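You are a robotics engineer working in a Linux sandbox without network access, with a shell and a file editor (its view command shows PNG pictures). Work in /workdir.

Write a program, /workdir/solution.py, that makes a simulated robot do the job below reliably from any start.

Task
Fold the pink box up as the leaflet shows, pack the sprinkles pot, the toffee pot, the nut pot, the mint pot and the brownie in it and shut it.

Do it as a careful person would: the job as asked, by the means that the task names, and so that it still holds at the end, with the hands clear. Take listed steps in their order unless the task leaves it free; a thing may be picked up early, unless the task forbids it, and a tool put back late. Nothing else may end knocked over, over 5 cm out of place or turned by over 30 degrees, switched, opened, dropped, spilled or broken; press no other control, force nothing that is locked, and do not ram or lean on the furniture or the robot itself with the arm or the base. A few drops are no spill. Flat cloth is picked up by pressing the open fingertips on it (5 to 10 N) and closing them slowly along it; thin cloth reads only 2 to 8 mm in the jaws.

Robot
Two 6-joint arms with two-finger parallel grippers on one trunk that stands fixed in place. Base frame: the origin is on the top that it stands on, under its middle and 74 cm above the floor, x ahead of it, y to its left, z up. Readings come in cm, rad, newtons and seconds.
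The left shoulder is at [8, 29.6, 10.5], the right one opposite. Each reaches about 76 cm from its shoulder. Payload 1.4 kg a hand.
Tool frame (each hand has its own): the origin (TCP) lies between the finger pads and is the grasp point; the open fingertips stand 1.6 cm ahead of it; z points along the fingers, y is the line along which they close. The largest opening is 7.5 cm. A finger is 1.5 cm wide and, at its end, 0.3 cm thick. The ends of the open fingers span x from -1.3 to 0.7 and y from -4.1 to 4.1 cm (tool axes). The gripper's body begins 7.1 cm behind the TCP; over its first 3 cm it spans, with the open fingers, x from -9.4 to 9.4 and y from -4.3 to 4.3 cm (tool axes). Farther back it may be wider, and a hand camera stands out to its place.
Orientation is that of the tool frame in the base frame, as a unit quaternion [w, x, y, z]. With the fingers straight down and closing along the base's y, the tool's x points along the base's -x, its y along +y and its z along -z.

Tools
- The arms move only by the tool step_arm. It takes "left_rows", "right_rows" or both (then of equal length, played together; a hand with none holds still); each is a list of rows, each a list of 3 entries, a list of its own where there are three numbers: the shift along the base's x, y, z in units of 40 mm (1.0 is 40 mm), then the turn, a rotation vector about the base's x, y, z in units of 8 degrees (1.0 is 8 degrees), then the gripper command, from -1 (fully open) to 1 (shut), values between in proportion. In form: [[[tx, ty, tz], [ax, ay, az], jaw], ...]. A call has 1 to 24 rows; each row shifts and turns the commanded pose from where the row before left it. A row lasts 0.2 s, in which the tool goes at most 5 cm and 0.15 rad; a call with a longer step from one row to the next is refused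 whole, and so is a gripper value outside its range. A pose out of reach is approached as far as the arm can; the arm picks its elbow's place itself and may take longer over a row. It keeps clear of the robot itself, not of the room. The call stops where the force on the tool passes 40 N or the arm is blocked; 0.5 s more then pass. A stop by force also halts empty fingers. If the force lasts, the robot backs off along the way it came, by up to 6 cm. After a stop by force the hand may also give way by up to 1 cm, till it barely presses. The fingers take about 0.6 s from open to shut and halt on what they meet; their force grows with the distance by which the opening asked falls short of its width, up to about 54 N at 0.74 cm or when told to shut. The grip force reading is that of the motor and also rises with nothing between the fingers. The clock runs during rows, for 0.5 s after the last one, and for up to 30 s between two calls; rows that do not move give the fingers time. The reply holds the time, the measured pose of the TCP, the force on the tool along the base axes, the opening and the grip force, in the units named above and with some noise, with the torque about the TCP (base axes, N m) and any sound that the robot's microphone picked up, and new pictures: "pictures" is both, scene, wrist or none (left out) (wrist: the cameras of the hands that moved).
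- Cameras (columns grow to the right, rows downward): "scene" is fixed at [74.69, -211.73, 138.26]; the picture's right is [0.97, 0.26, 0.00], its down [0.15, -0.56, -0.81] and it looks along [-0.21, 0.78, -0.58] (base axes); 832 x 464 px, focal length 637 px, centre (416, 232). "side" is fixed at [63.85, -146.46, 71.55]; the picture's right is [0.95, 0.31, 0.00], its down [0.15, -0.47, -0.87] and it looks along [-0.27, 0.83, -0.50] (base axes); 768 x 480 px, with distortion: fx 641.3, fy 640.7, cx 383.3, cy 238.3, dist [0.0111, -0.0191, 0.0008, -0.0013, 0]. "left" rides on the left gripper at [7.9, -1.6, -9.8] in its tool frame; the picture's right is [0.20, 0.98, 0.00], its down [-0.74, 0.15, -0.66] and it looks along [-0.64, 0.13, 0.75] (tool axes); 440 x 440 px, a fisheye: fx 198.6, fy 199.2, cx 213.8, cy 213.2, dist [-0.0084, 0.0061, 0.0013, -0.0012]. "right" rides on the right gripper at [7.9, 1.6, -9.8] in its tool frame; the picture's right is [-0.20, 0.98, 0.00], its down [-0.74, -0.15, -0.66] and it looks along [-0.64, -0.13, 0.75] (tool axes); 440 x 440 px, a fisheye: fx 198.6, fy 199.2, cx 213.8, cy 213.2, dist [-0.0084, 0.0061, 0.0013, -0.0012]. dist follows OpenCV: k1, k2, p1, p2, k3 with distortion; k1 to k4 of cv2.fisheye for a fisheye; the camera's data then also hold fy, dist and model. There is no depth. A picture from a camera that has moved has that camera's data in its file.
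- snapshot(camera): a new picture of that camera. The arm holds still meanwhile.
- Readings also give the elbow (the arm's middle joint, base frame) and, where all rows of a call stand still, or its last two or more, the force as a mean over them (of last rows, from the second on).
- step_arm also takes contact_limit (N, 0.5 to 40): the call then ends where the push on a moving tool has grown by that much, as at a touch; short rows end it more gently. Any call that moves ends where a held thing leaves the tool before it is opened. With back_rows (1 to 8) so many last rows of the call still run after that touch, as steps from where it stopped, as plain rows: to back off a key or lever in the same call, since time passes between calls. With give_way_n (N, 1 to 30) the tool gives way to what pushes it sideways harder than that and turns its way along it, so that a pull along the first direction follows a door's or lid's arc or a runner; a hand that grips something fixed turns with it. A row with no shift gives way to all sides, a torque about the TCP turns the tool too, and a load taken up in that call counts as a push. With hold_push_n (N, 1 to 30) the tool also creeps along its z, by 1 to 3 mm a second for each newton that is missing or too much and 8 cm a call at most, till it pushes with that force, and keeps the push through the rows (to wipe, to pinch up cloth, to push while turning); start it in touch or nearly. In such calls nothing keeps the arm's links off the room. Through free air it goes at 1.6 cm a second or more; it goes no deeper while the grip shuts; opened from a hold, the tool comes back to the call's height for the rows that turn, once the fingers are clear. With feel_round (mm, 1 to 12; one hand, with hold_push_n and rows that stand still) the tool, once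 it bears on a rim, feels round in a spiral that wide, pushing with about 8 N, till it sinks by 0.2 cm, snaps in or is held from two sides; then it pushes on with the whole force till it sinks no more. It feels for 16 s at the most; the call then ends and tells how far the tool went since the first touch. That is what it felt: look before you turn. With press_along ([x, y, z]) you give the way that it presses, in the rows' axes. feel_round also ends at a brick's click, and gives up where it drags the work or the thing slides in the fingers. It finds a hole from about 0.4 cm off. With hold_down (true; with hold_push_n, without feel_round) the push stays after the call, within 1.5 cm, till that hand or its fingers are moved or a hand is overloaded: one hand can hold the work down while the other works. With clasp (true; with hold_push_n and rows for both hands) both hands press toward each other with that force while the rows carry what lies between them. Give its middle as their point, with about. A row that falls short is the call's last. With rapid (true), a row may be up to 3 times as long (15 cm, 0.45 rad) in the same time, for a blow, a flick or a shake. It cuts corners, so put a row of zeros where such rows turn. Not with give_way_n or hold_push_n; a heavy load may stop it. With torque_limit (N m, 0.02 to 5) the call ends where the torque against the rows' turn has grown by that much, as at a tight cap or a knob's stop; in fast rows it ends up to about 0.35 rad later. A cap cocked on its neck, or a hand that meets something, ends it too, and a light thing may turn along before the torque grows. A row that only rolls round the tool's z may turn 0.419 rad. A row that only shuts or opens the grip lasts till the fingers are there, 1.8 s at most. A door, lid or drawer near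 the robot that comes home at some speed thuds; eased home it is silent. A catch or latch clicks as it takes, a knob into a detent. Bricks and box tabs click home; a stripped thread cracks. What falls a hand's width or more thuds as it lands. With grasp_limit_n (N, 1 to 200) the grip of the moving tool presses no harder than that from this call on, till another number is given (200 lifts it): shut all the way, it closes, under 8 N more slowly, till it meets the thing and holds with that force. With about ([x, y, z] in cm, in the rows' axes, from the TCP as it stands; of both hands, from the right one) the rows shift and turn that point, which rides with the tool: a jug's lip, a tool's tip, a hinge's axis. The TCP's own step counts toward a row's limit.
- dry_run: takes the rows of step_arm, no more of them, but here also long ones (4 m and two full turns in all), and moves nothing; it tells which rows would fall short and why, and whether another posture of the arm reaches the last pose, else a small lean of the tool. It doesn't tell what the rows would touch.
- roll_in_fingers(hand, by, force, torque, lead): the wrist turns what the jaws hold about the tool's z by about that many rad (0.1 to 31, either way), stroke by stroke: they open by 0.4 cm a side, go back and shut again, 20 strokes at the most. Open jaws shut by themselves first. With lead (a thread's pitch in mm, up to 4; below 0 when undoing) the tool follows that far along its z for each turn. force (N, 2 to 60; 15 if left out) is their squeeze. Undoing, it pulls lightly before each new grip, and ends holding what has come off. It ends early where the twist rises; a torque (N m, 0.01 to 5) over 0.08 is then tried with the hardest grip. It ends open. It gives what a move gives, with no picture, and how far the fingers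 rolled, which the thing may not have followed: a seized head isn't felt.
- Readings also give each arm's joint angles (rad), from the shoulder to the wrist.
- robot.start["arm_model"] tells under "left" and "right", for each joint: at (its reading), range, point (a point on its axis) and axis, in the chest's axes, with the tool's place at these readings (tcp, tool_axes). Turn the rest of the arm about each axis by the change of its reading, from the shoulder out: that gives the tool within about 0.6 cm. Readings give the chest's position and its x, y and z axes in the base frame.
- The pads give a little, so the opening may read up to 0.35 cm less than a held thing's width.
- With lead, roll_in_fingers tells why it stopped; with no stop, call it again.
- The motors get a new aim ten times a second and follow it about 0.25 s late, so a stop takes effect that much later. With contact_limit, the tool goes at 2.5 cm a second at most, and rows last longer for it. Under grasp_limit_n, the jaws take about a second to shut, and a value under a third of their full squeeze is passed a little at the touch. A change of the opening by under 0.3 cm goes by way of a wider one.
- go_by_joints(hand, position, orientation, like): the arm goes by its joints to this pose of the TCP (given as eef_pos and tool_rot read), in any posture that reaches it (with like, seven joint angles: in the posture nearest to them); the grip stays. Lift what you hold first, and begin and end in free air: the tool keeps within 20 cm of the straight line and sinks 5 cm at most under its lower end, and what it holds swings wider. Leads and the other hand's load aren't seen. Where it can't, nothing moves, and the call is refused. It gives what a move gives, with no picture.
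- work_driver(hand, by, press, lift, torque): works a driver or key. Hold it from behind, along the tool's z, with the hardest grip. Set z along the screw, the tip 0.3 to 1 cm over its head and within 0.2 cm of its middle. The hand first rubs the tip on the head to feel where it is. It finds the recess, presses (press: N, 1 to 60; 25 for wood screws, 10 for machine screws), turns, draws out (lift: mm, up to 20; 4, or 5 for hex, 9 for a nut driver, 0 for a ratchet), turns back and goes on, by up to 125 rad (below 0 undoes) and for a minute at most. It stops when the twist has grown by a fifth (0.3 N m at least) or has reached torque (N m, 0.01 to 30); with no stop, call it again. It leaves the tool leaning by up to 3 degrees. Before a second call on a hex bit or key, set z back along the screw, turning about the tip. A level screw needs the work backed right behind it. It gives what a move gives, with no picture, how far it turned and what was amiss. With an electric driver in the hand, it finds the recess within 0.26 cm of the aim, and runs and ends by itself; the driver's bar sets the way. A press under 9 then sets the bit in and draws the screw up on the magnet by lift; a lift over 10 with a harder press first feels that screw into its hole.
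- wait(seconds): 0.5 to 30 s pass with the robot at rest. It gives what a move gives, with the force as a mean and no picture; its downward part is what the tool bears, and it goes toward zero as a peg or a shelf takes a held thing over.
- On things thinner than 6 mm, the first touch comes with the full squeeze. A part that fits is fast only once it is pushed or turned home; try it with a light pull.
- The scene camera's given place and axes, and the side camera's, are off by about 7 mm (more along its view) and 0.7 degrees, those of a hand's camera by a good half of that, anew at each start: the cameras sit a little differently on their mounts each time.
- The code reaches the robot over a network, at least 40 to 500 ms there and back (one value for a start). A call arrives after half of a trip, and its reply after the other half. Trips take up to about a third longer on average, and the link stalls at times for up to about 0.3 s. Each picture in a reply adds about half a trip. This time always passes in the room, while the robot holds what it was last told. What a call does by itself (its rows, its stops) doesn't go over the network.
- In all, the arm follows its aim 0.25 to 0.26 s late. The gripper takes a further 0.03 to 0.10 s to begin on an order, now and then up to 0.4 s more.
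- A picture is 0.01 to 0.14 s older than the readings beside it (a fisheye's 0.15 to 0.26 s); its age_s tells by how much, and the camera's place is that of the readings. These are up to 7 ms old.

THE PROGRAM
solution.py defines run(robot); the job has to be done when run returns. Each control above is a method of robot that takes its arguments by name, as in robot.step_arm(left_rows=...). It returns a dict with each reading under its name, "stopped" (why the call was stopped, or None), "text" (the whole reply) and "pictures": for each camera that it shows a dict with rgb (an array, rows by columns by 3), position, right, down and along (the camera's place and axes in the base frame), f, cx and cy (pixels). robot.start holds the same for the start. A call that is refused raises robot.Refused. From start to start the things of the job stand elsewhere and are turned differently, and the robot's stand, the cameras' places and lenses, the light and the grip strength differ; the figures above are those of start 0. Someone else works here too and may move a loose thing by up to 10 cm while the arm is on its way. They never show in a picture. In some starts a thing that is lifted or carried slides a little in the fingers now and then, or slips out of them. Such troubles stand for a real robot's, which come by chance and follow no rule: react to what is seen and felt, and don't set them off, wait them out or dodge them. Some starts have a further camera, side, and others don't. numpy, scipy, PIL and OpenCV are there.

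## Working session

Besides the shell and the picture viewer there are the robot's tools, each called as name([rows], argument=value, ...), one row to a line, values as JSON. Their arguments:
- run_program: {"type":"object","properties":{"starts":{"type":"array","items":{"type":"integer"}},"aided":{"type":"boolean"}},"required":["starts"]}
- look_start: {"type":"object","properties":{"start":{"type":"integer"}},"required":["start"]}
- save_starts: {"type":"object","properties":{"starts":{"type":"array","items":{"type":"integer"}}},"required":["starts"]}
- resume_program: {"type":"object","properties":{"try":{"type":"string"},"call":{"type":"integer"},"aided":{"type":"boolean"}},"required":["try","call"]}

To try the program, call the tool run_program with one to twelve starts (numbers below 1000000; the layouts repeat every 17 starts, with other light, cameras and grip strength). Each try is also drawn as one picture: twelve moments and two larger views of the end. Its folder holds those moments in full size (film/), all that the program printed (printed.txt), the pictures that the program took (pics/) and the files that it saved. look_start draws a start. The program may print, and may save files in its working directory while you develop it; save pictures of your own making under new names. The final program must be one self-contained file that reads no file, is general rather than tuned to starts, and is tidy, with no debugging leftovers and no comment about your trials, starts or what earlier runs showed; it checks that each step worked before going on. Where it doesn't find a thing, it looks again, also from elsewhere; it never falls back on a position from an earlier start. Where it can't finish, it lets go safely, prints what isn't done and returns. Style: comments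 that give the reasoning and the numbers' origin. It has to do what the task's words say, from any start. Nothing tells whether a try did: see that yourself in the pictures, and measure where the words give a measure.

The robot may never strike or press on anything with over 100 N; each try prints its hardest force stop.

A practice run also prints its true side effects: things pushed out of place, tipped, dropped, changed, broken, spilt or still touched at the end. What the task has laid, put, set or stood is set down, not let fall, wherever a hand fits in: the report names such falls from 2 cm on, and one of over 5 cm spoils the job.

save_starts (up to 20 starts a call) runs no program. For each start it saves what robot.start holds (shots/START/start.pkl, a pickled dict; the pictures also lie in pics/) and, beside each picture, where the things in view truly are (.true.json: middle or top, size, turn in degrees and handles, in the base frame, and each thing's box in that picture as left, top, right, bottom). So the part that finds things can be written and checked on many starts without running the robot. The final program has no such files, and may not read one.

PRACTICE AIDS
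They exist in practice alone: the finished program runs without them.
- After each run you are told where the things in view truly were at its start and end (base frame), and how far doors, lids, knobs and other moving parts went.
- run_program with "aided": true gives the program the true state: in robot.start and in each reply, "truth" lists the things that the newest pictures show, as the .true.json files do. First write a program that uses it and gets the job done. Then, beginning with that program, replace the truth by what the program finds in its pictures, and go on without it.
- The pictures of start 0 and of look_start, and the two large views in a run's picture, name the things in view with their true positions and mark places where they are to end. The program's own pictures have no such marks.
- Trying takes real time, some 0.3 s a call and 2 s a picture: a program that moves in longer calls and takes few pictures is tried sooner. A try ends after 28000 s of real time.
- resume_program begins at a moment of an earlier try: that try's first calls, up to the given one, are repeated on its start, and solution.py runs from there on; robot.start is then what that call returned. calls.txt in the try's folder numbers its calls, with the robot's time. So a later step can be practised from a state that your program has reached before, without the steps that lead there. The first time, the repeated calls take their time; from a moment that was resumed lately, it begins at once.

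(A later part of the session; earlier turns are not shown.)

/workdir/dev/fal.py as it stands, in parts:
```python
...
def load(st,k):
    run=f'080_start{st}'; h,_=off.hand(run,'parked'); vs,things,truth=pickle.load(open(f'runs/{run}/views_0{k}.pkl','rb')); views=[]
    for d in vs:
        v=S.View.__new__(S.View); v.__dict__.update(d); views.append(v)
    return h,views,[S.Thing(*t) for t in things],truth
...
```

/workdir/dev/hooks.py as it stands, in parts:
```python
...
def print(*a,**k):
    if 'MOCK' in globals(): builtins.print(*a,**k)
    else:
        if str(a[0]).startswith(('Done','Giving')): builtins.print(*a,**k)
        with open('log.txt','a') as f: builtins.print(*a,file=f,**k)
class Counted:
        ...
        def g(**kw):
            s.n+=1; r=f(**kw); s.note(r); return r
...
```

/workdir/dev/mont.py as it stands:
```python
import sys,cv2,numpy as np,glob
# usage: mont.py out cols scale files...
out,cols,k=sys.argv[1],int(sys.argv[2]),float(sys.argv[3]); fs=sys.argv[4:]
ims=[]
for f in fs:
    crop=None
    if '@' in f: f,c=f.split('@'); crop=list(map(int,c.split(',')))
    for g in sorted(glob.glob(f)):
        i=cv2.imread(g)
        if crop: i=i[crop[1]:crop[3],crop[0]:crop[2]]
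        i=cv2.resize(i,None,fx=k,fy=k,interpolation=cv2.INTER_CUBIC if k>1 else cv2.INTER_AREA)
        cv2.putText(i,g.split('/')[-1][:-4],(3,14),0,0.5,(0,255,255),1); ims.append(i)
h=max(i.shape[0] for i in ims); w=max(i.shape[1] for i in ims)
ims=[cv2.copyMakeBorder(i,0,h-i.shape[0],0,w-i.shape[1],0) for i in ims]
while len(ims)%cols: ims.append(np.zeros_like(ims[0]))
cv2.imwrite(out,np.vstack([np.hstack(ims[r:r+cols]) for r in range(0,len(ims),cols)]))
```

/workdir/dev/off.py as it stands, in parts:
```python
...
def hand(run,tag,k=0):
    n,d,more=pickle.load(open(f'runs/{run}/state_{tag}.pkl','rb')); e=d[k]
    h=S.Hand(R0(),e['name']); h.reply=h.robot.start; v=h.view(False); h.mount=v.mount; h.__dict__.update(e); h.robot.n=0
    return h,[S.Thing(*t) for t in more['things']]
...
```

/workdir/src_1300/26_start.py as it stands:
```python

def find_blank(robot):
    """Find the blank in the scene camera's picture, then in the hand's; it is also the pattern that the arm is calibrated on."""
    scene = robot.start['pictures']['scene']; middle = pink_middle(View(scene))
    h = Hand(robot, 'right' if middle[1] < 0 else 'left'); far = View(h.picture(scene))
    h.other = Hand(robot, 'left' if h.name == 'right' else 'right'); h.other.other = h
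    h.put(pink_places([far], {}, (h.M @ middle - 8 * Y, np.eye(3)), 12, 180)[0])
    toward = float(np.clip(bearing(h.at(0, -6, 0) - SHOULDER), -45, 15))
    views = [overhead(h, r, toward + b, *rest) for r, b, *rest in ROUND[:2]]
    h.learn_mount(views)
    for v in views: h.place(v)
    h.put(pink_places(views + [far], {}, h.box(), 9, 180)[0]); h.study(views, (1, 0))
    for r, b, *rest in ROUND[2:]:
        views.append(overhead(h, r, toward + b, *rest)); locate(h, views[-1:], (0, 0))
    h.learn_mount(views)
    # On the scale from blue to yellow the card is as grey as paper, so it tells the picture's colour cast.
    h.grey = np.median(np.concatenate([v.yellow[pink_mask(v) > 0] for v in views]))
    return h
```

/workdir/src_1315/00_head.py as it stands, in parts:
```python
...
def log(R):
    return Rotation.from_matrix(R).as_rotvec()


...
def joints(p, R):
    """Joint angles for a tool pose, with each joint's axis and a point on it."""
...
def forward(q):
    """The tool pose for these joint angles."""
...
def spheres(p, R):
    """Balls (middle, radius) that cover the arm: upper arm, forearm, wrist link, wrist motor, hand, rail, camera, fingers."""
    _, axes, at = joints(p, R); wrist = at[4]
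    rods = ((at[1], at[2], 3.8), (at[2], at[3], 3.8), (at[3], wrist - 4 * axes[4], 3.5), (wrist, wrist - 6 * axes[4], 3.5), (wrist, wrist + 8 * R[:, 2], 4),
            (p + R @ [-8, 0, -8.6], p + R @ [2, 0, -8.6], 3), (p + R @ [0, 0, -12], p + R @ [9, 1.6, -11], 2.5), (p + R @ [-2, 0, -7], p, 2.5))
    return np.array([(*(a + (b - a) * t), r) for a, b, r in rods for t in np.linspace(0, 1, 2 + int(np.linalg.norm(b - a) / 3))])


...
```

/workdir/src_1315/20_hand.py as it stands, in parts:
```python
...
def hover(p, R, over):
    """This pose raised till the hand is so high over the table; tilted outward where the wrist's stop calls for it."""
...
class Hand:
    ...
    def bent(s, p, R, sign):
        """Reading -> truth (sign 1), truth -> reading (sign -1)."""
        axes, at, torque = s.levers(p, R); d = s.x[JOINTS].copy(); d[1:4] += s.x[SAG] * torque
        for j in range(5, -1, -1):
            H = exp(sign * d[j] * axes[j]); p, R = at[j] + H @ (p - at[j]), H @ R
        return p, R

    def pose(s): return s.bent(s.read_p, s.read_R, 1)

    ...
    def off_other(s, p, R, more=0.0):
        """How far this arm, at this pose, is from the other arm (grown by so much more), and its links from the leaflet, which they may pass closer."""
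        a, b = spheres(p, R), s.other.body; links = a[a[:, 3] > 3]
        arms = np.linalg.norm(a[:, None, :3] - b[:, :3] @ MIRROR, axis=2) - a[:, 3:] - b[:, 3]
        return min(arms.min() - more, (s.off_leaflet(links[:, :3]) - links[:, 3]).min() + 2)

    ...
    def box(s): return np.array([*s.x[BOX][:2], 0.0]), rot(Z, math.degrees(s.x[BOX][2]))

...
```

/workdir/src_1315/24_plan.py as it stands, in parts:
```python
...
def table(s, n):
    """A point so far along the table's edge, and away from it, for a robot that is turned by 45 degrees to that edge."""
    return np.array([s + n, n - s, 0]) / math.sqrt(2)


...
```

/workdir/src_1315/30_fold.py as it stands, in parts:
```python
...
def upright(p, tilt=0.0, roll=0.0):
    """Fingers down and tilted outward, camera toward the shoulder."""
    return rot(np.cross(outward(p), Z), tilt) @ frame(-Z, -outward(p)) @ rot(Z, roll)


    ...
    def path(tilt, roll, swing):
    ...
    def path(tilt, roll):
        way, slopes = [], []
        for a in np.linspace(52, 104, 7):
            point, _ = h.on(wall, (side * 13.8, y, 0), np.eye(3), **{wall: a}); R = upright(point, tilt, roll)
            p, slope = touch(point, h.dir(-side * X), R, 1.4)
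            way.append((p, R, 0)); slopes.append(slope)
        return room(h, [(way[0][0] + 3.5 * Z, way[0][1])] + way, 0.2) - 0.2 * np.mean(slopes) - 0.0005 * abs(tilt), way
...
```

```bash
cd /workdir && ls runs/081_start104/pics | grep -E "side|scene" | tail -8; cat src/26_start.py src/25_find.py
```

```text
703_side.json
703_side.png
731_side.json
731_side.png
759_side.json
759_side.png
786_side.json
786_side.png


def first_sight(robot):
    """A picture that shows the blank, and where its middle is. Where an arm hides it from one camera, another sees it."""
    for again in (False, True):
        for name in ('scene', 'side', 'right', 'left'):
            if name not in robot.start['pictures']: continue
            pic = (robot.snapshot(camera=name) if again else robot.start)['pictures'][name]; middle = pink_middle(View(pic))
            if middle is not None: return pic, middle
    raise GiveUp('the pink blank is not to be seen')


def colour_cast(views):
    """On the scale from blue to yellow the card is as grey as paper, so it tells where grey lies in these pictures."""
    return np.median(np.concatenate([v.yellow[pink_mask(v) > 0] for v in views]))


def footing(plan, views):
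    """How much of the ground that this plan needs shows as wood or card, as far as these views of one camera take it in."""
    P = np.vstack([ground(p, 6, 1.5) for p in (plan.way_out[0], plan.way_back[0], *plan.staging)]); grey = colour_cast(views)
    wood = np.any([shows_wood(v, P, grey) for v in views], 0); seen = np.any([sample(v.open, v.project(P)) > 0.99 for v in views], 0)
    return (wood.sum() + 15) / (seen.sum() + 30)


def find_blank(right, left):
    """Find the blank from afar, then with the nearer hand, which is returned: it does most of the work.
    The blank is also the pattern that this arm is calibrated on."""
    pic, middle = first_sight(right.robot); h = right if middle[1] < 0 else left; far = View(h.picture(pic))
    h.leaflet = SlantwisePlan.leaflet
    h.put(pink_places([far], {}, (h.M @ middle - 8 * Y, np.eye(3)), 12, 180)[0]); h.other.hear(h)
    toward = float(np.clip(bearing(h.at(0, -6, 0) - SHOULDER), -45, 15))
    views = [overhead(h, r, toward + b, *rest) for r, b, *rest in ROUND[:2]]
    h.learn_mount(views)
    for v in views: h.place(v)
    h.put(pink_places(views + [far], {}, h.box(), 9, 180)[0]); h.study(views, (1, 0))
    for r, b, *rest in ROUND[2:]:
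        views.append(overhead(h, r, toward + b, *rest)); locate(h, views[-1:], (0, 0))
    h.learn_mount(views); h.grey = colour_cast(views)
    # The square plan has less room to spare, so it is taken only where the other clearly leaves the table.
    slantwise, square = [footing(plan(), views) + footing(plan(), [far]) for plan in (SlantwisePlan, SquarePlan)]; DBG('   footing', slantwise, square)
    h.plan = SquarePlan() if square > slantwise + 0.4 else SlantwisePlan(); h.leaflet = h.plan.leaflet
    return h


# ---------------------------------------------------------------- finding the blank
def pink_mask(view):
    """+1 on the card, -1 elsewhere, 0 where the hand hides the view. log(R B / G^2) is 0.35 on the card and -0.1 on wood, whatever the light."""
    return (np.where(view.rose > 0.12, 1, -1) * view.open).astype(np.float32)


def ground(centre, half, step, z=0.0):
    """A square grid of points at this height."""
    a = np.arange(-half, half + 1e-6, step)
    return np.stack(np.broadcast_arrays(centre[0] + a[:, None], centre[1] + a[None], z), -1)


def pink_middle(view):
    """The middle of the largest pink patch round the robot; the leaflet's drawings are far smaller than the blank."""
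    P = ground((10, 0), 70, 1.0)
    n, _, stats, middles = cv2.connectedComponentsWithStats((sample(pink_mask(view), view.project(P)) > 0).astype(np.uint8))
    if n < 2 or stats[1:, 4].max() < 200: return None
    col, row = middles[1 + np.argmax(stats[1:, 4])]
    return P[round(row), round(col)]


def pink_places(views, angles, box, cm, degrees):
    """The places round this one where the card's faces cover the most pink, the best first."""
    xy = ground((0, 8), 28, 2.0)[..., :2].reshape(-1, 2); k = panel_at(xy); xy, k = xy[k >= 0], k[k >= 0]
    Rs, ts = placements(angles); faces = np.einsum('nij,nj->ni', Rs[k][:, :, :2], xy) + ts[k]
    middle = faces.mean(0) * [1, 1, 0]; shifts = ground(box[0] + box[1] @ middle, cm, 1.5).reshape(-1, 3)
    masks, found = [pink_mask(v) for v in views], []
    for turn in np.arange(-degrees, degrees, 5.0):
        B = rot(Z, turn) @ box[1]; P = shifts[:, None] + (faces - middle) @ B.T
        score = sum((sample(m, v.project(P)) * ((P - v.p) @ v.R[:, 2] > 0)).sum(1) for v, m in zip(views, masks))
        found.append((score.max(), turn, (shifts[score.argmax()] - B @ middle, B)))
    found.sort(key=lambda f: -f[0]); kept = []
    for f in found:
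        if all(abs(wrap(f[1] - other[1])) > 12 for other in kept): kept.append(f)
    return [f[2] for f in kept[:3]]


def overhead(h, far, toward, z, tilt=0.0, lean=0.0, roll=0.0):
    """A picture with the TCP so far from the shoulder at this bearing."""
    out = heading(toward); p = SHOULDER * [1, 1, 0] + far * out + z * Z
    h.travel(*hover(p, rot(out, lean) @ upright(p, tilt, roll), 4.5), 7.5, over=4.5, grasp_limit_n=200)
    return h.view()


# Radius, bearing from the blank's front, height, tilt, lean and roll: each joint stands differently in some of them.
ROUND = ((26, 0, 14, 8, 0, 0), (29, 0, 18, 25, 0, 0), (34, 0, 8, 20, 0, 0), (27, 15, 7, 10, -25, 0), (29, 0, 8, 5, 0, 70),
         (28, -20, 7, 25, 25, 0), (29, 0, 7, 10, 0, -60), (21, 0, 6, -10, 0, 0))
```

```bash
cd /workdir && ls runs/081_start104/pics | grep -E "side|scene" | grep png | sed -n 1,40p | tr '\n' ' '; sed -n 600,612p runs/081_start104/log.txt | cut -c1-200; python3 dev/mont.py /tmp/a.png 1 2 'runs/081_start104/pics/588_side.png@200,20,620,300'
```

```text
000_scene.png 000_side.png 358_side.png 367_side.png 369_side.png 389_side.png 391_side.png 393_side.png 395_side.png 400_side.png 403_side.png 405_side.png 407_side.png 409_side.png 411_side.png 414_side.png 459_side.png 483_side.png 499_side.png 515_side.png 538_side.png 562_side.png 585_side.png 646_side.png 675_side.png 703_side.png 731_side.png 759_side.png 786_side.png    room [5.   0.73 0.71 0.  ]
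#570r move_thing:1642 t=1090 box[15.82 41.48 11.37] err[0. 0. 0.] r[0. 0. 0.] F[-3. -1. -1.] o=7.47/7.50 g=0.1  ['right hand out of reach, approached as far as the arm can: row 9 (row 9: the arm would
#571r move_thing:1642 t=1091 box[15.45 41.2  11.41] err[-0.35 -0.26  0.05] r[-0.6  0.9  0.2] F[-4. -2. -1.] o=7.47/7.50 g=0.2  
REFUSED it found no way there; nothing moved
#573r move_thing:1642 t=1092 box[15.03 41.    9.45] err[-0.69 -0.64  0.26] r[-1.   0.3 -0.8] F[2. 1. 0.] o=7.47/7.50 g=0.0  
   refind pot(10.8,20.8,-12|0.96) [pot(10.6,20.4,-12|0.96)]
   room [0.   0.71 0.76 0.  ]
#575r move_thing:1648 t=1094 box[14.53 41.38  6.42] err[-0.81 -0.36  0.33] r[ 0.4  0.5 -1.2] F[-0. -1. -0.] o=6.76/6.80 g=0.1  
#576r move_thing:1649 t=1095 box[14.74 41.39  5.69] err[-0.61 -0.35  0.35] r[ 0.1  0.  -0.5] F[ 0. -1.  1.] o=6.76/6.80 g=0.2  
   !! leaflet 0.2 1 [10. -1. -9.] 20 23 13 of 2 right move_thing:1649
#577r move_thing:1649 t=1096 box[15.36 41.71  4.28] err[-0.59 -0.37  0.29] r[ 0.2  0.1 -0.6] F[-2. -2.  0.] o=6.76/6.80 g=0.0  
   !! leaflet -0.1 0 [10. -1. -9.] 20 23 12 of 1 right move_thing:1649
#578r move_thing:1649 t=1097 box[15.29 41.78  3.45] err[-0.64 -0.32  0.3 ] r[ 0.2  0.2 -0.5] F[-1. -1.  1.] o=6.76/6.80 g=0.0  Traceback (most recent call last):
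  File "/workdir/dev/mont.py", line 13, in <module>
    h=max(i.shape[0] for i in ims); w=max(i.shape[1] for i in ims)
ValueError: max() iterable argument is empty
```

View /tmp/a.png

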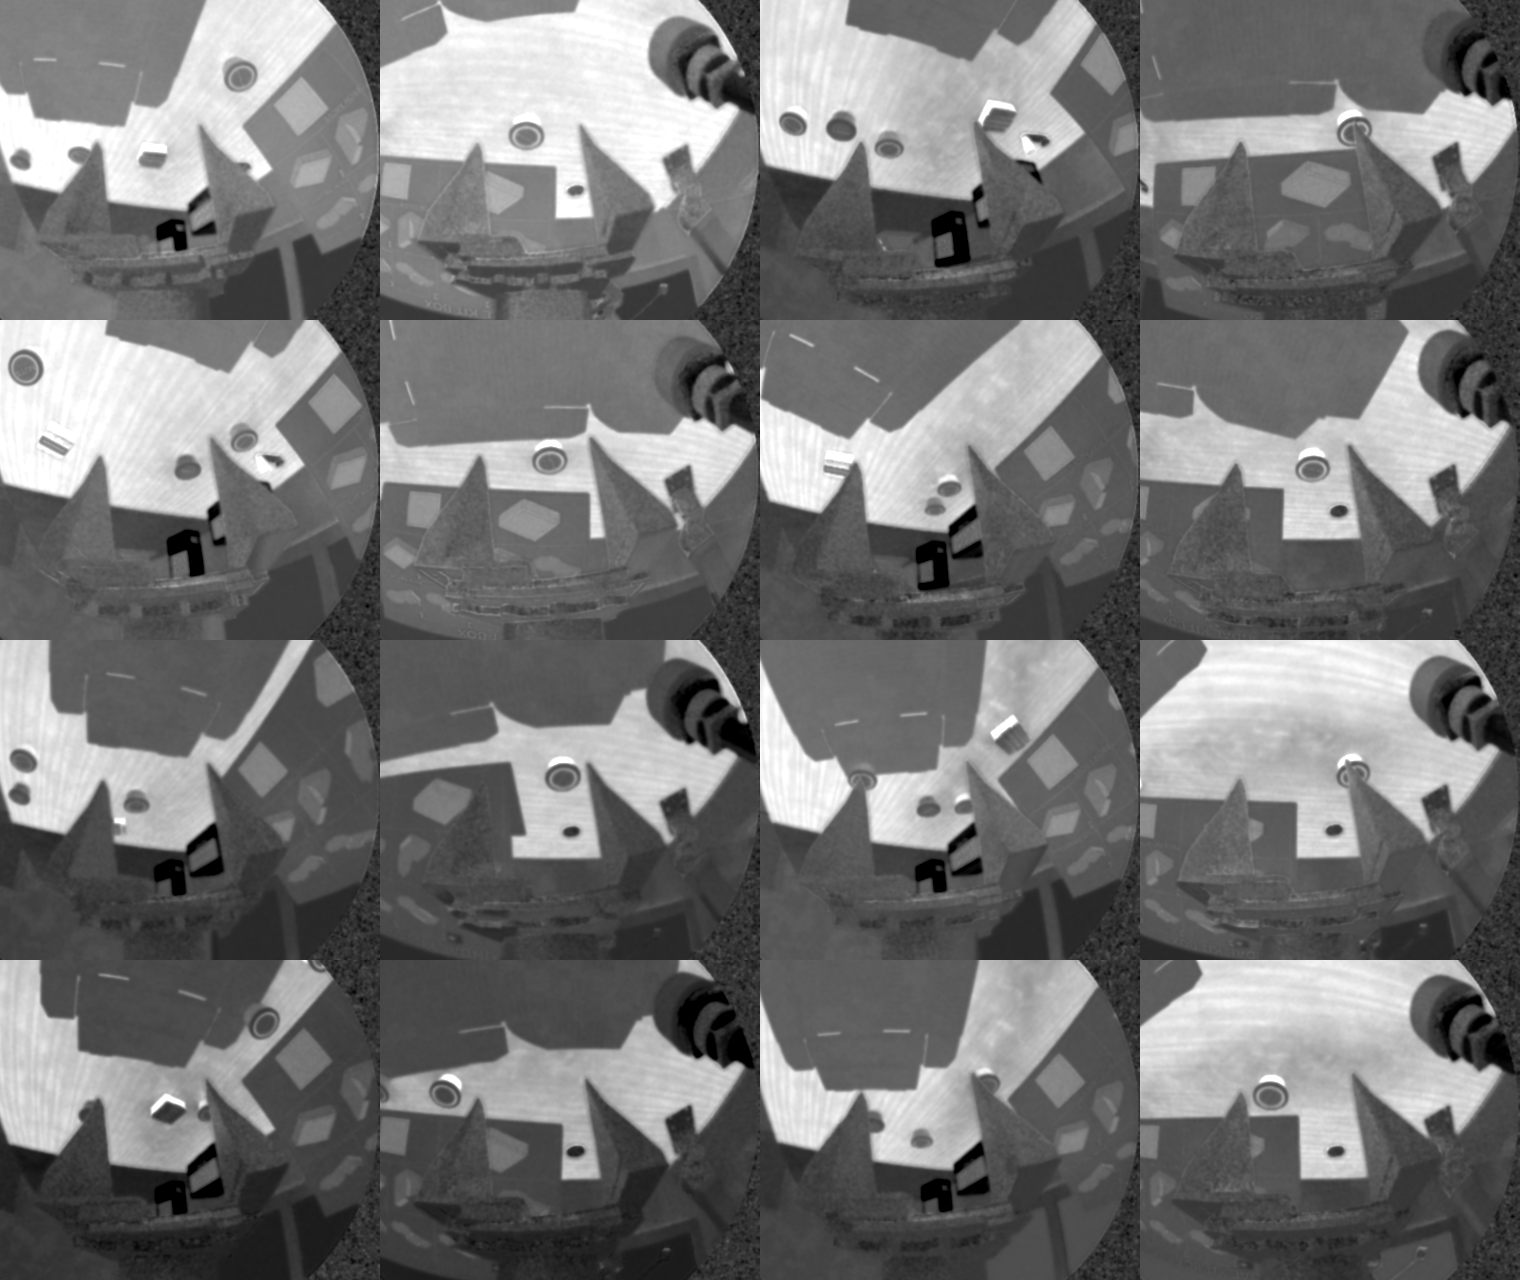

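```bash
cd /workdir && python3 dev/mont.py /tmp/b.png 1 2 'runs/081_start104/pics/585_side.png@200,20,620,300'; cat > /tmp/t.py <<'E'
import sys; sys.path.insert(0,'dev'); sys.path.insert(0,'.')
import pickle, numpy as np, off, solution as S
run='081_start104'
h,things=off.hand(run,'there'); g,_=off.hand(run,'there',1); h.other=g; g.other=h
L=pickle.load(open(f'runs/{run}/moves.pkl','rb'))
lines=[l for l in open(f'runs/{run}/log.txt') if l.startswith('#') and ' box[' in l and ' fit ' not in l]
print('helper',g.pose()[0],g.read_p,S.joints(*g.pose())[0],S.joints(g.read_p,g.read_R)[0])
for i,l in enumerate(lines):
    n=int(l[1:].split()[0][:-1])
    if n in (570,582):
        p,R=L[i][1:3]; print(n,'read',p,'true',h.bent(p,R,1)[0],S.joints(p,R)[0],h.off_other(*h.bent(p,R,1)))
        a,b=S.spheres(p,R),S.spheres(g.read_p,g.read_R); arms=np.linalg.norm(a[:,None,:3]-b[:,:3]@S.MIRROR,axis=2)-a[:,3:]-b[:,3]
        i,j=np.unravel_index(arms.argmin(),arms.shape); print(arms.min(),i,a[i],j,b[j])
E
python3 /tmp/t.py
```

```text
helper [ 29.99 -23.65  25.59] [ 29.09 -23.49  24.8 ] [ 0.26 -0.26  1.55  1.35  1.58  0.01] [ 0.24 -0.25  1.56  1.38  1.53  0.02]
570 read [23.14  8.02 11.53] true [22.5   6.96 11.37] [ 1.21  0.57  1.11  1.33  1.51 -0.91] 4.345669632184197
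3.895433008512951 27 [23.18 15.02 29.28  3.5 ] 35 [ 23.77 -25.13  31.65   3.  ]
582 read [22.47  7.92  9.8 ] true [21.92  6.79  9.7 ] [ 1.25  0.61  1.14  1.35  1.57 -1.06] 4.833329679772138
4.082545323350221 27 [21.17 16.09 26.79  3.5 ] 35 [ 23.77 -25.13  31.65   3.  ]
```

View /tmp/b.png

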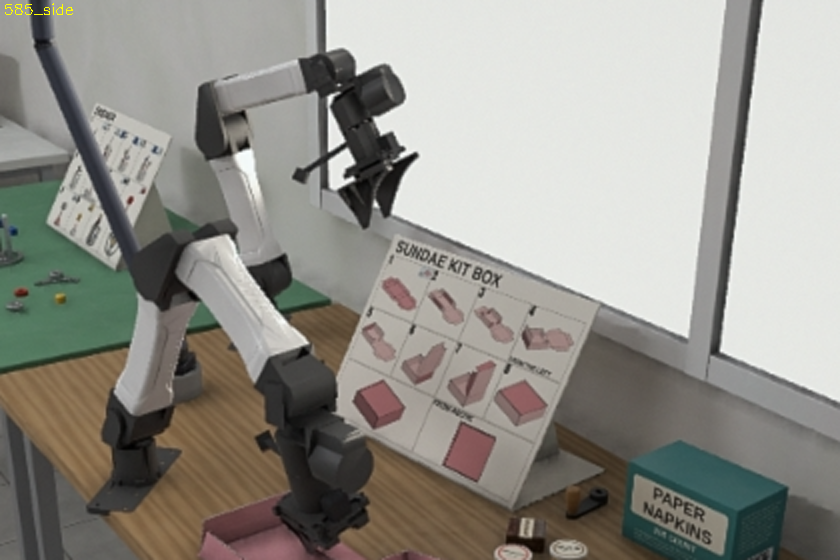

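```bash
cd /workdir; cat > /tmp/t.py <<'E'
import sys; sys.path.insert(0,'dev'); sys.path.insert(0,'.')
import pickle, numpy as np, off, solution as S, math
run='081_start104'
h,things=off.hand(run,'there'); g,_=off.hand(run,'there',1); h.other=g; g.other=h
h.leaflet=(h.leaflet[0]+100*S.X,)+tuple(h.leaflet[1:])
for b,over in ((15,24),(15,36),(15,42),(5,24),(5,36),(0,36),(-10,24)):
    pose=S.hover(*S.forward([math.radians(b), -0.37, 1.94, 1.07, math.pi / 2, 0]),over); g.body=S.spheres(*pose)
    P=g.body[:,:3]@S.MIRROR
    out=[]
    for s,n in ((10.6,20.5),(15,19),(8,19),(3,19),(5,24),(12,25)):
        p=S.table(s,n); out.append(round(min(h.off_other(*S.hover(p,S.upright(p,t),z)) for t in (0,20) for z in (1,5,10,12)),1))
    print(b,over,out,'n max',(P@S.table(0,1)+g.body[:,3]).max().round(1),'top',(P[:,2]+g.body[:,3]).max().round(0),S.joints(*pose)[0])
E
python3 /tmp/t.py; python3 dev/mont.py /tmp/b.png 4 0.62 'shots/[0-4]/pics/*scene.png@100,0,732,330' 'shots/[6-9]/pics/*scene.png@100,0,732,330' 'shots/1[0-6]/pics/*scene.png@100,0,732,330'
```

```text
15 24 [np.float64(2.3), np.float64(5.8), np.float64(2.9), np.float64(0.5), np.float64(-0.6), np.float64(0.4)] n max 42.2 top 52.0 [ 0.26 -0.26  1.55  1.36  1.57 -0.  ]
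15 36 [np.float64(6.0), np.float64(8.4), np.float64(7.0), np.float64(4.0), np.float64(4.4), np.float64(4.1)] n max 40.3 top 61.0 [ 0.26 -0.26  1.11  1.45  1.57 -0.  ]
15 42 [np.float64(12.7), np.float64(15.0), np.float64(10.7), np.float64(6.8), np.float64(8.4), np.float64(12.0)] n max 40.3 top 67.0 [ 0.26 -0.18  0.68  1.44  1.57 -0.  ]
5 24 [np.float64(6.3), np.float64(9.9), np.float64(6.0), np.float64(2.4), np.float64(2.5), np.float64(4.6)] n max 46.1 top 52.0 [ 0.09 -0.26  1.55  1.36  1.57  0.  ]
5 36 [np.float64(9.7), np.float64(12.3), np.float64(8.8), np.float64(5.4), np.float64(6.1), np.float64(7.9)] n max 43.8 top 61.0 [ 0.09 -0.26  1.11  1.45  1.57  0.  ]
0 36 [np.float64(11.6), np.float64(14.3), np.float64(9.5), np.float64(6.1), np.float64(6.7), np.float64(9.9)] n max 45.4 top 61.0 [ 0.   -0.26  1.11  1.45  1.57  0.  ]
-10 24 [np.float64(11.1), np.float64(15.6), np.float64(8.8), np.float64(5.4), np.float64(5.8), np.float64(11.0)] n max 51.0 top 52.0 [-0.17 -0.26  1.55  1.36  1.57  0.  ]
```

View /tmp/b.png

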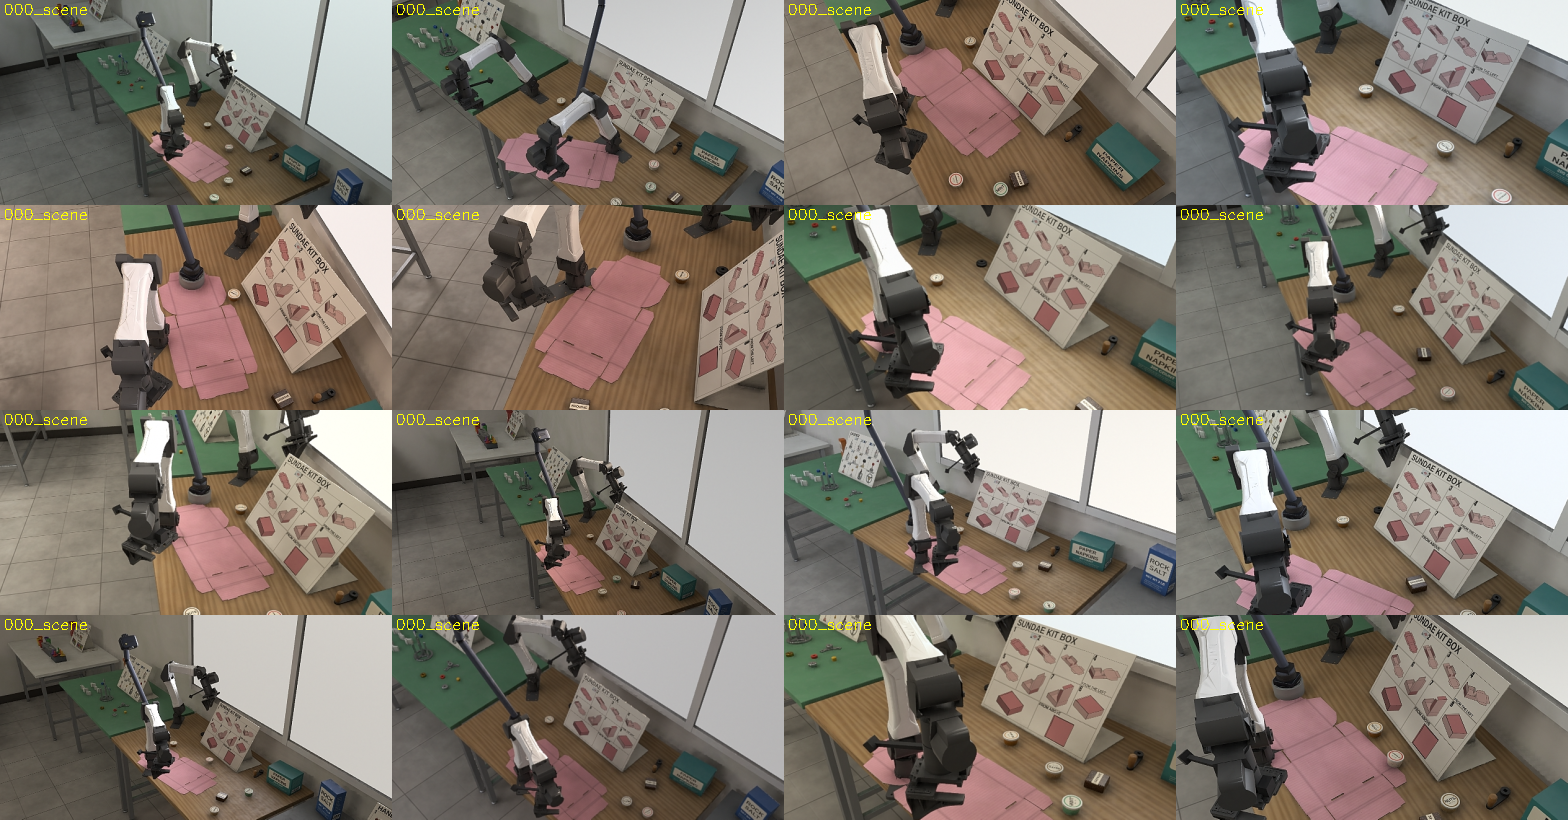

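```bash
cd /workdir && grep -n -m1 -B52 -A12 "FAILED" runs/081_start86/log.txt | cut -c1-300
```

```text
20-#23l overhead:928    t=51 box[ 13.28 -13.83  13.82] err[-0.34  0.11 -0.18] r[0.3 0.8 0.1] F[0. 0. 0.] o=7.53/7.50 g=0.1  
21-#25l overhead:928    t=56 box[ 0.71  6.94 14.  ] err[-0.14 -0.03  0.  ] r[-0.2  0.7  0.7] F[0. 1. 1.] o=7.53/7.50 g=0.0  
22-#27l overhead:928    t=60 box[-18.19  13.52  13.71] err[-0.03 -0.27 -0.29] r[-0.5  0.3  0.6] F[ 0. -2. -1.] o=7.53/7.50 g=0.1  
23-   survey [pot(50.6,-32.0,-12|0.98), brownie(56.5,-42.1,0|0.98), pot(58.7,-16.3,-12|0.98), pot(37.5,-35.1,-12|0.96), pot(-9.4,10.1,-12|0.91)]
24-   spots 152
25-   room [15.    1.    0.99  0.  ]
26-#30l move_thing:1642 t=71 box[ -5.05 -37.23   9.13] err[-0.06 -0.16 -0.02] r[-0.3  0.1 -0. ] F[ 1. -1. -0.] o=7.53/7.50 g=0.1  
27-   refind pot(37.5,-35.1,-12|0.96) [pot(37.6,-35.2,-12|0.96), pot(50.7,-32.1,-12|0.96)]
28-   room [15.    1.    0.99  0.  ]
29-#32l move_thing:1648 t=74 box[ -5.09 -37.04   6.11] err[-0.15  0.13  0.06] r[0.5 0.4 0. ] F[-0.  0.  1.] o=6.8/6.80 g=0.0  
30-#33l move_thing:1649 t=75 box[ -5.09 -36.91   5.44] err[-0.15  0.26  0.1 ] r[0.4 0.3 0.1] F[ 0. -1.  1.] o=6.8/6.80 g=0.1  
31-#34l move_thing:1649 t=76 box[ -5.05 -37.08   4.29] err[-0.26  0.35  0.05] r[0.7 0.5 0.4] F[ 0. -1.  0.] o=6.8/6.80 g=0.0  
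32-#35l move_thing:1649 t=77 box[ -4.92 -37.37   3.55] err[-0.25  0.15  0.16] r[0.6 0.6 0.6] F[-0.  0.  1.] o=6.8/6.80 g=0.1  
33-#36l move_thing:1649 t=78 box[ -4.91 -37.1    2.49] err[-0.23  0.22  0.11] r[0.5 0.6 0.5] F[-0. -0.  0.] o=6.8/6.80 g=0.1  
34-#37l grip:634        t=81 box[ -4.78 -37.28   2.44] err[-0.1   0.05  0.05] r[0.1 0.3 0.2] F[-1. -0.  1.] o=4.43/0.00 g=8.4  
35-#38l move_thing:1656 t=83 box[ -8.28 -43.47   7.1 ] err[-0.09  0.25 -0.05] r[ 0.3 -0.  -0.2] F[-0.  2. -1.] o=4.43/0.00 g=8.9  
36-#39l move_thing:1658 t=84 box[ -8.26 -43.31   5.86] err[-0.07  0.41  0.22] r[ 0.7  0.1 -0.2] F[0. 1. 0.] o=4.43/0.00 g=8.3  
37-#40l move_thing:1658 t=85 box[ -8.19 -43.78   4.27] err[-0.07  0.35  0.14] r[ 0.6  0.  -0.1] F[ 0. -0.  1.] o=4.43/0.00 g=9.0  
38-#41l move_thing:1658 t=86 box[ -8.16 -43.82   3.32] err[-0.05  0.25  0.12] r[ 0.4  0.  -0.1] F[-1.  1.  1.] o=4.43/0.00 g=9.0  
39-#42l move_thing:1658 t=87 box[ -8.18 -43.65   2.57] err[-0.04  0.32  0.25] r[ 0.7 -0.  -0. ] F[-1.  0.  7.] o=4.43/0.00 g=8.7  
40-#43l move_thing:1660 t=88 box[ -8.21 -43.69   2.5 ] err[-0.08  0.29  0.17] r[ 0.6 -0.  -0.1] F[-1.  1.  5.] o=5.43/5.40 g=0.1  
41-#44l move_thing:1661 t=90 box[ -8.03 -44.42   9.52] err[ 0.11 -0.45 -0.01] r[-1.  -0.3 -0.3] F[ 0.  1. -1.] o=7.49/7.50 g=0.0  
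42-   refind pot(36.0,-42.3,-23|0.96) [pot(35.9,-42.2,-12|0.96), pot(32.1,-53.5,-12|0.72)]
43-   room [15.    1.    0.99  0.  ]
44-#46l move_thing:1642 t=94 box[  8.47 -37.52   9.35] err[-0.01 -0.16  0.21] r[-0.1 -0.3 -0.3] F[-1.  2. -2.] o=7.49/7.50 g=0.0  
45-   refind pot(50.7,-32.1,-12|0.98) [pot(50.6,-32.0,-12|0.96), brownie(56.8,-42.1,7|0.92)]
46-   room [15.    1.    0.99  0.  ]
47-#48l move_thing:1648 t=97 box[  8.05 -37.01   6.33] err[-0.35  0.2   0.29] r[ 0.5  0.4 -0.3] F[-0. -0.  1.] o=6.79/6.80 g=0.1  
48-#49l move_thing:1649 t=98 box[  8.18 -37.1    5.62] err[-0.22  0.11  0.28] r[ 0.1  0.  -0.1] F[-0. -0.  1.] o=6.79/6.80 g=0.0  
49-#50l move_thing:1649 t=99 box[  8.31 -37.16   4.35] err[-0.31  0.16  0.29] r[0.4 0.3 0. ] F[ 0. -1.  2.] o=6.79/6.80 g=0.1  
50-#51l move_thing:1649 t=100 box[  8.47 -37.3    3.46] err[-0.24  0.06  0.32] r[0.5 0.4 0.1] F[-1. -0.  1.] o=6.79/6.80 g=0.1  
51-#52l move_thing:1649 t=101 box[  8.39 -37.06   2.42] err[-0.25  0.22  0.19] r[0.6 0.6 0.5] F[-1. -1.  1.] o=6.79/6.80 g=0.0  
52-#53l grip:634        t=104 box[  8.46 -37.22   2.37] err[-0.19  0.07  0.14] r[0.4 0.2 0.3] F[ 1. -1.  1.] o=4.44/0.00 g=12.1  
53-#54l move_thing:1656 t=107 box[ -2.14 -47.18   7.12] err[-0.09 -0.16 -0.02] r[-0.4  0.1 -0.4] F[-0.  2. -1.] o=4.44/0.00 g=12.0  
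54-#55l move_thing:1658 t=108 box[ -2.3  -46.76   5.77] err[-0.25  0.26  0.19] r[ 0.7  0.4 -0.3] F[0. 1. 0.] o=4.44/0.00 g=12.6  
55-#56l move_thing:1658 t=109 box[ -2.05 -47.2    4.29] err[-0.24  0.09  0.21] r[ 0.5  0.5 -0.4] F[-1. -1.  2.] o=4.44/0.00 g=12.8  
56-#57l move_thing:1658 t=110 box[ -2.09 -46.95   3.29] err[-0.27  0.16  0.22] r[ 0.3  0.4 -0.4] F[-2. -1.  1.] o=4.44/0.00 g=12.8  
57-#58l move_thing:1658 t=111 box[ -2.06 -47.01   2.55] err[-0.29  0.17  0.39] r[ 0.3  0.6 -0.3] F[-2.  3.  9.] o=4.44/0.00 g=12.5  
58-#59l move_thing:1660 t=112 box[ -1.96 -47.04   2.42] err[-0.19  0.15  0.26] r[ 0.4  0.4 -0.2] F[-2.  4.  5.] o=5.42/5.40 g=0.0  
59-#60l move_thing:1661 t=114 box[ -1.71 -47.67   9.21] err[ 0.07 -0.49 -0.22] r[-0.8  0.  -0.3] F[ 0. -0. -2.] o=7.45/7.50 g=0.0  
60-   refind pot(42.8,-44.0,-29|0.98) [pot(35.9,-42.1,-12|0.96), pot(42.9,-44.2,-12|0.96), brownie(56.7,-42.0,2|0.95)]
61-   room [15.    1.    0.98  0.  ]
62-#62l move_thing:1642 t=119 box[ 20.4  -23.79   9.16] err[0.32 0.27 0.01] r[ 0.4 -0.3  0.6] F[ 1. -1. -0.] o=7.45/7.50 g=0.1  
63-   refind pot(58.7,-16.3,-12|0.98) [pot(58.7,-16.3,-12|0.96)]
64-   room [15.    1.    0.98  0.  ]
65-#64l move_thing:1648 t=122 box[ 19.78 -23.68   6.31] err[-0.25  0.29  0.26] r[0.4 0.8 0.4] F[-1.  0.  1.] o=6.85/6.80 g=0.0  
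66-#65l move_thing:1649 t=123 box[ 19.91 -23.82   5.59] err[-0.12  0.16  0.26] r[0.4 0.4 0.2] F[1. 1. 2.] o=6.85/6.80 g=0.1  
67-#66l move_thing:1649 t=124 box[ 19.75 -23.84   4.34] err[-0.4   0.29  0.25] r[0.5 0.8 0.4] F[ 1. -0.  1.] o=6.85/6.80 g=0.1  
68-#67l move_thing:1649 t=125 box[ 20.3  -24.     3.44] err[-0.13  0.26  0.25] r[0.6 0.6 0.5] F[ 0. -0.  1.] o=6.85/6.80 g=0.0  
69-#68l move_thing:1649 t=126 box[ 20.12 -24.02   2.52] err[-0.05  0.22  0.23] r[0.7 0.6 0.7] F[-1.  1.  2.] o=6.85/6.80 g=0.1  
70-#69l grip:634        t=131 box[ 20.13 -24.11   2.26] err[-0.05  0.14 -0.03] r[0.4 0.2 0.5] F[ 1.  0. -0.] o=0.01/0.00 g=0.0  
71-move_thing was stopped: the jaws have missed a pot
72:FAILED Stopped('the jaws have missed a pot') ['move_thing:1651']
73-#75    peek BOX[24.5,22.6,0.2] -148 tilt0
74-#76l get_clear:1887  t=139 box[ 20.31 -24.14   2.37] err[ 0.14 -0.01  0.09] r[ 0.  -0.3  0.1] F[-2.  1. -0.] o=1.3/1.31 g=0.2  
75-#77l get_clear:1889  t=141 box[ 19.84 -24.13  12.12] err[ 0.32 -0.18 -0.14] r[-0.1 -0.5 -0.4] F[ 0. -0. -2.] o=1.3/1.31 g=0.1  
76-   !! other arm -3.4 row 0 of 10 right get_clear:1890 [ 39.85 -29.68  16.49] [0.   0.33 1.26 1.42 1.56 0.01]
77-   !! leaflet -5.3 1 [0.   4.05 1.7 ] 47 10 18 of 10 right get_clear:1890
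78-#78r get_clear:1890  t=143 box[27.01 44.66 32.46] err[-0.25  0.13  0.09] r[ 0.   0.8 -0.1] F[-0.  1.  2.] o=7.5/7.50 g=0.1  
79-#79l overhead:928    t=147 box[  5.03 -48.11  13.88] err[-0.17  0.04 -0.12] r[0.3 0.7 0.2] F[-1.  2. -2.] o=7.47/7.50 g=0.0  
80-#81l overhead:928    t=150 box[ 20.17 -36.21  14.19] err[-0.15  0.02  0.19] r[-0.   0.4  0.2] F[-1.  1. -0.] o=7.47/7.50 g=0.0  
81-#83l overhead:928    t=154 box[  3.67 -33.79  13.07] err[ 0.23 -0.3   0.07] r[-0.2 -0.3 -0.3] F[ 2. -2.  1.] o=7.47/7.50 g=0.1  
82-#85l overhead:928    t=158 box[ 13.25 -13.94  13.94] err[-0.37 -0.   -0.06] r[0.4 0.7 0.5] F[-0. -0. -1.] o=7.47/7.50 g=0.1  
83-#87l overhead:928    t=163 box[ 0.6   6.69 13.87] err[-0.26 -0.28 -0.13] r[-0.4  0.7  0.8] F[-0. -1. -2.] o=7.47/7.50 g=0.1  
84-#89l overhead:928    t=167 box[-18.28  13.3   13.89] err[-0.12 -0.49 -0.11] r[-0.7  0.2  0.7] F[ 1. -2. -1.] o=7.47/7.50 g=0.0  
```

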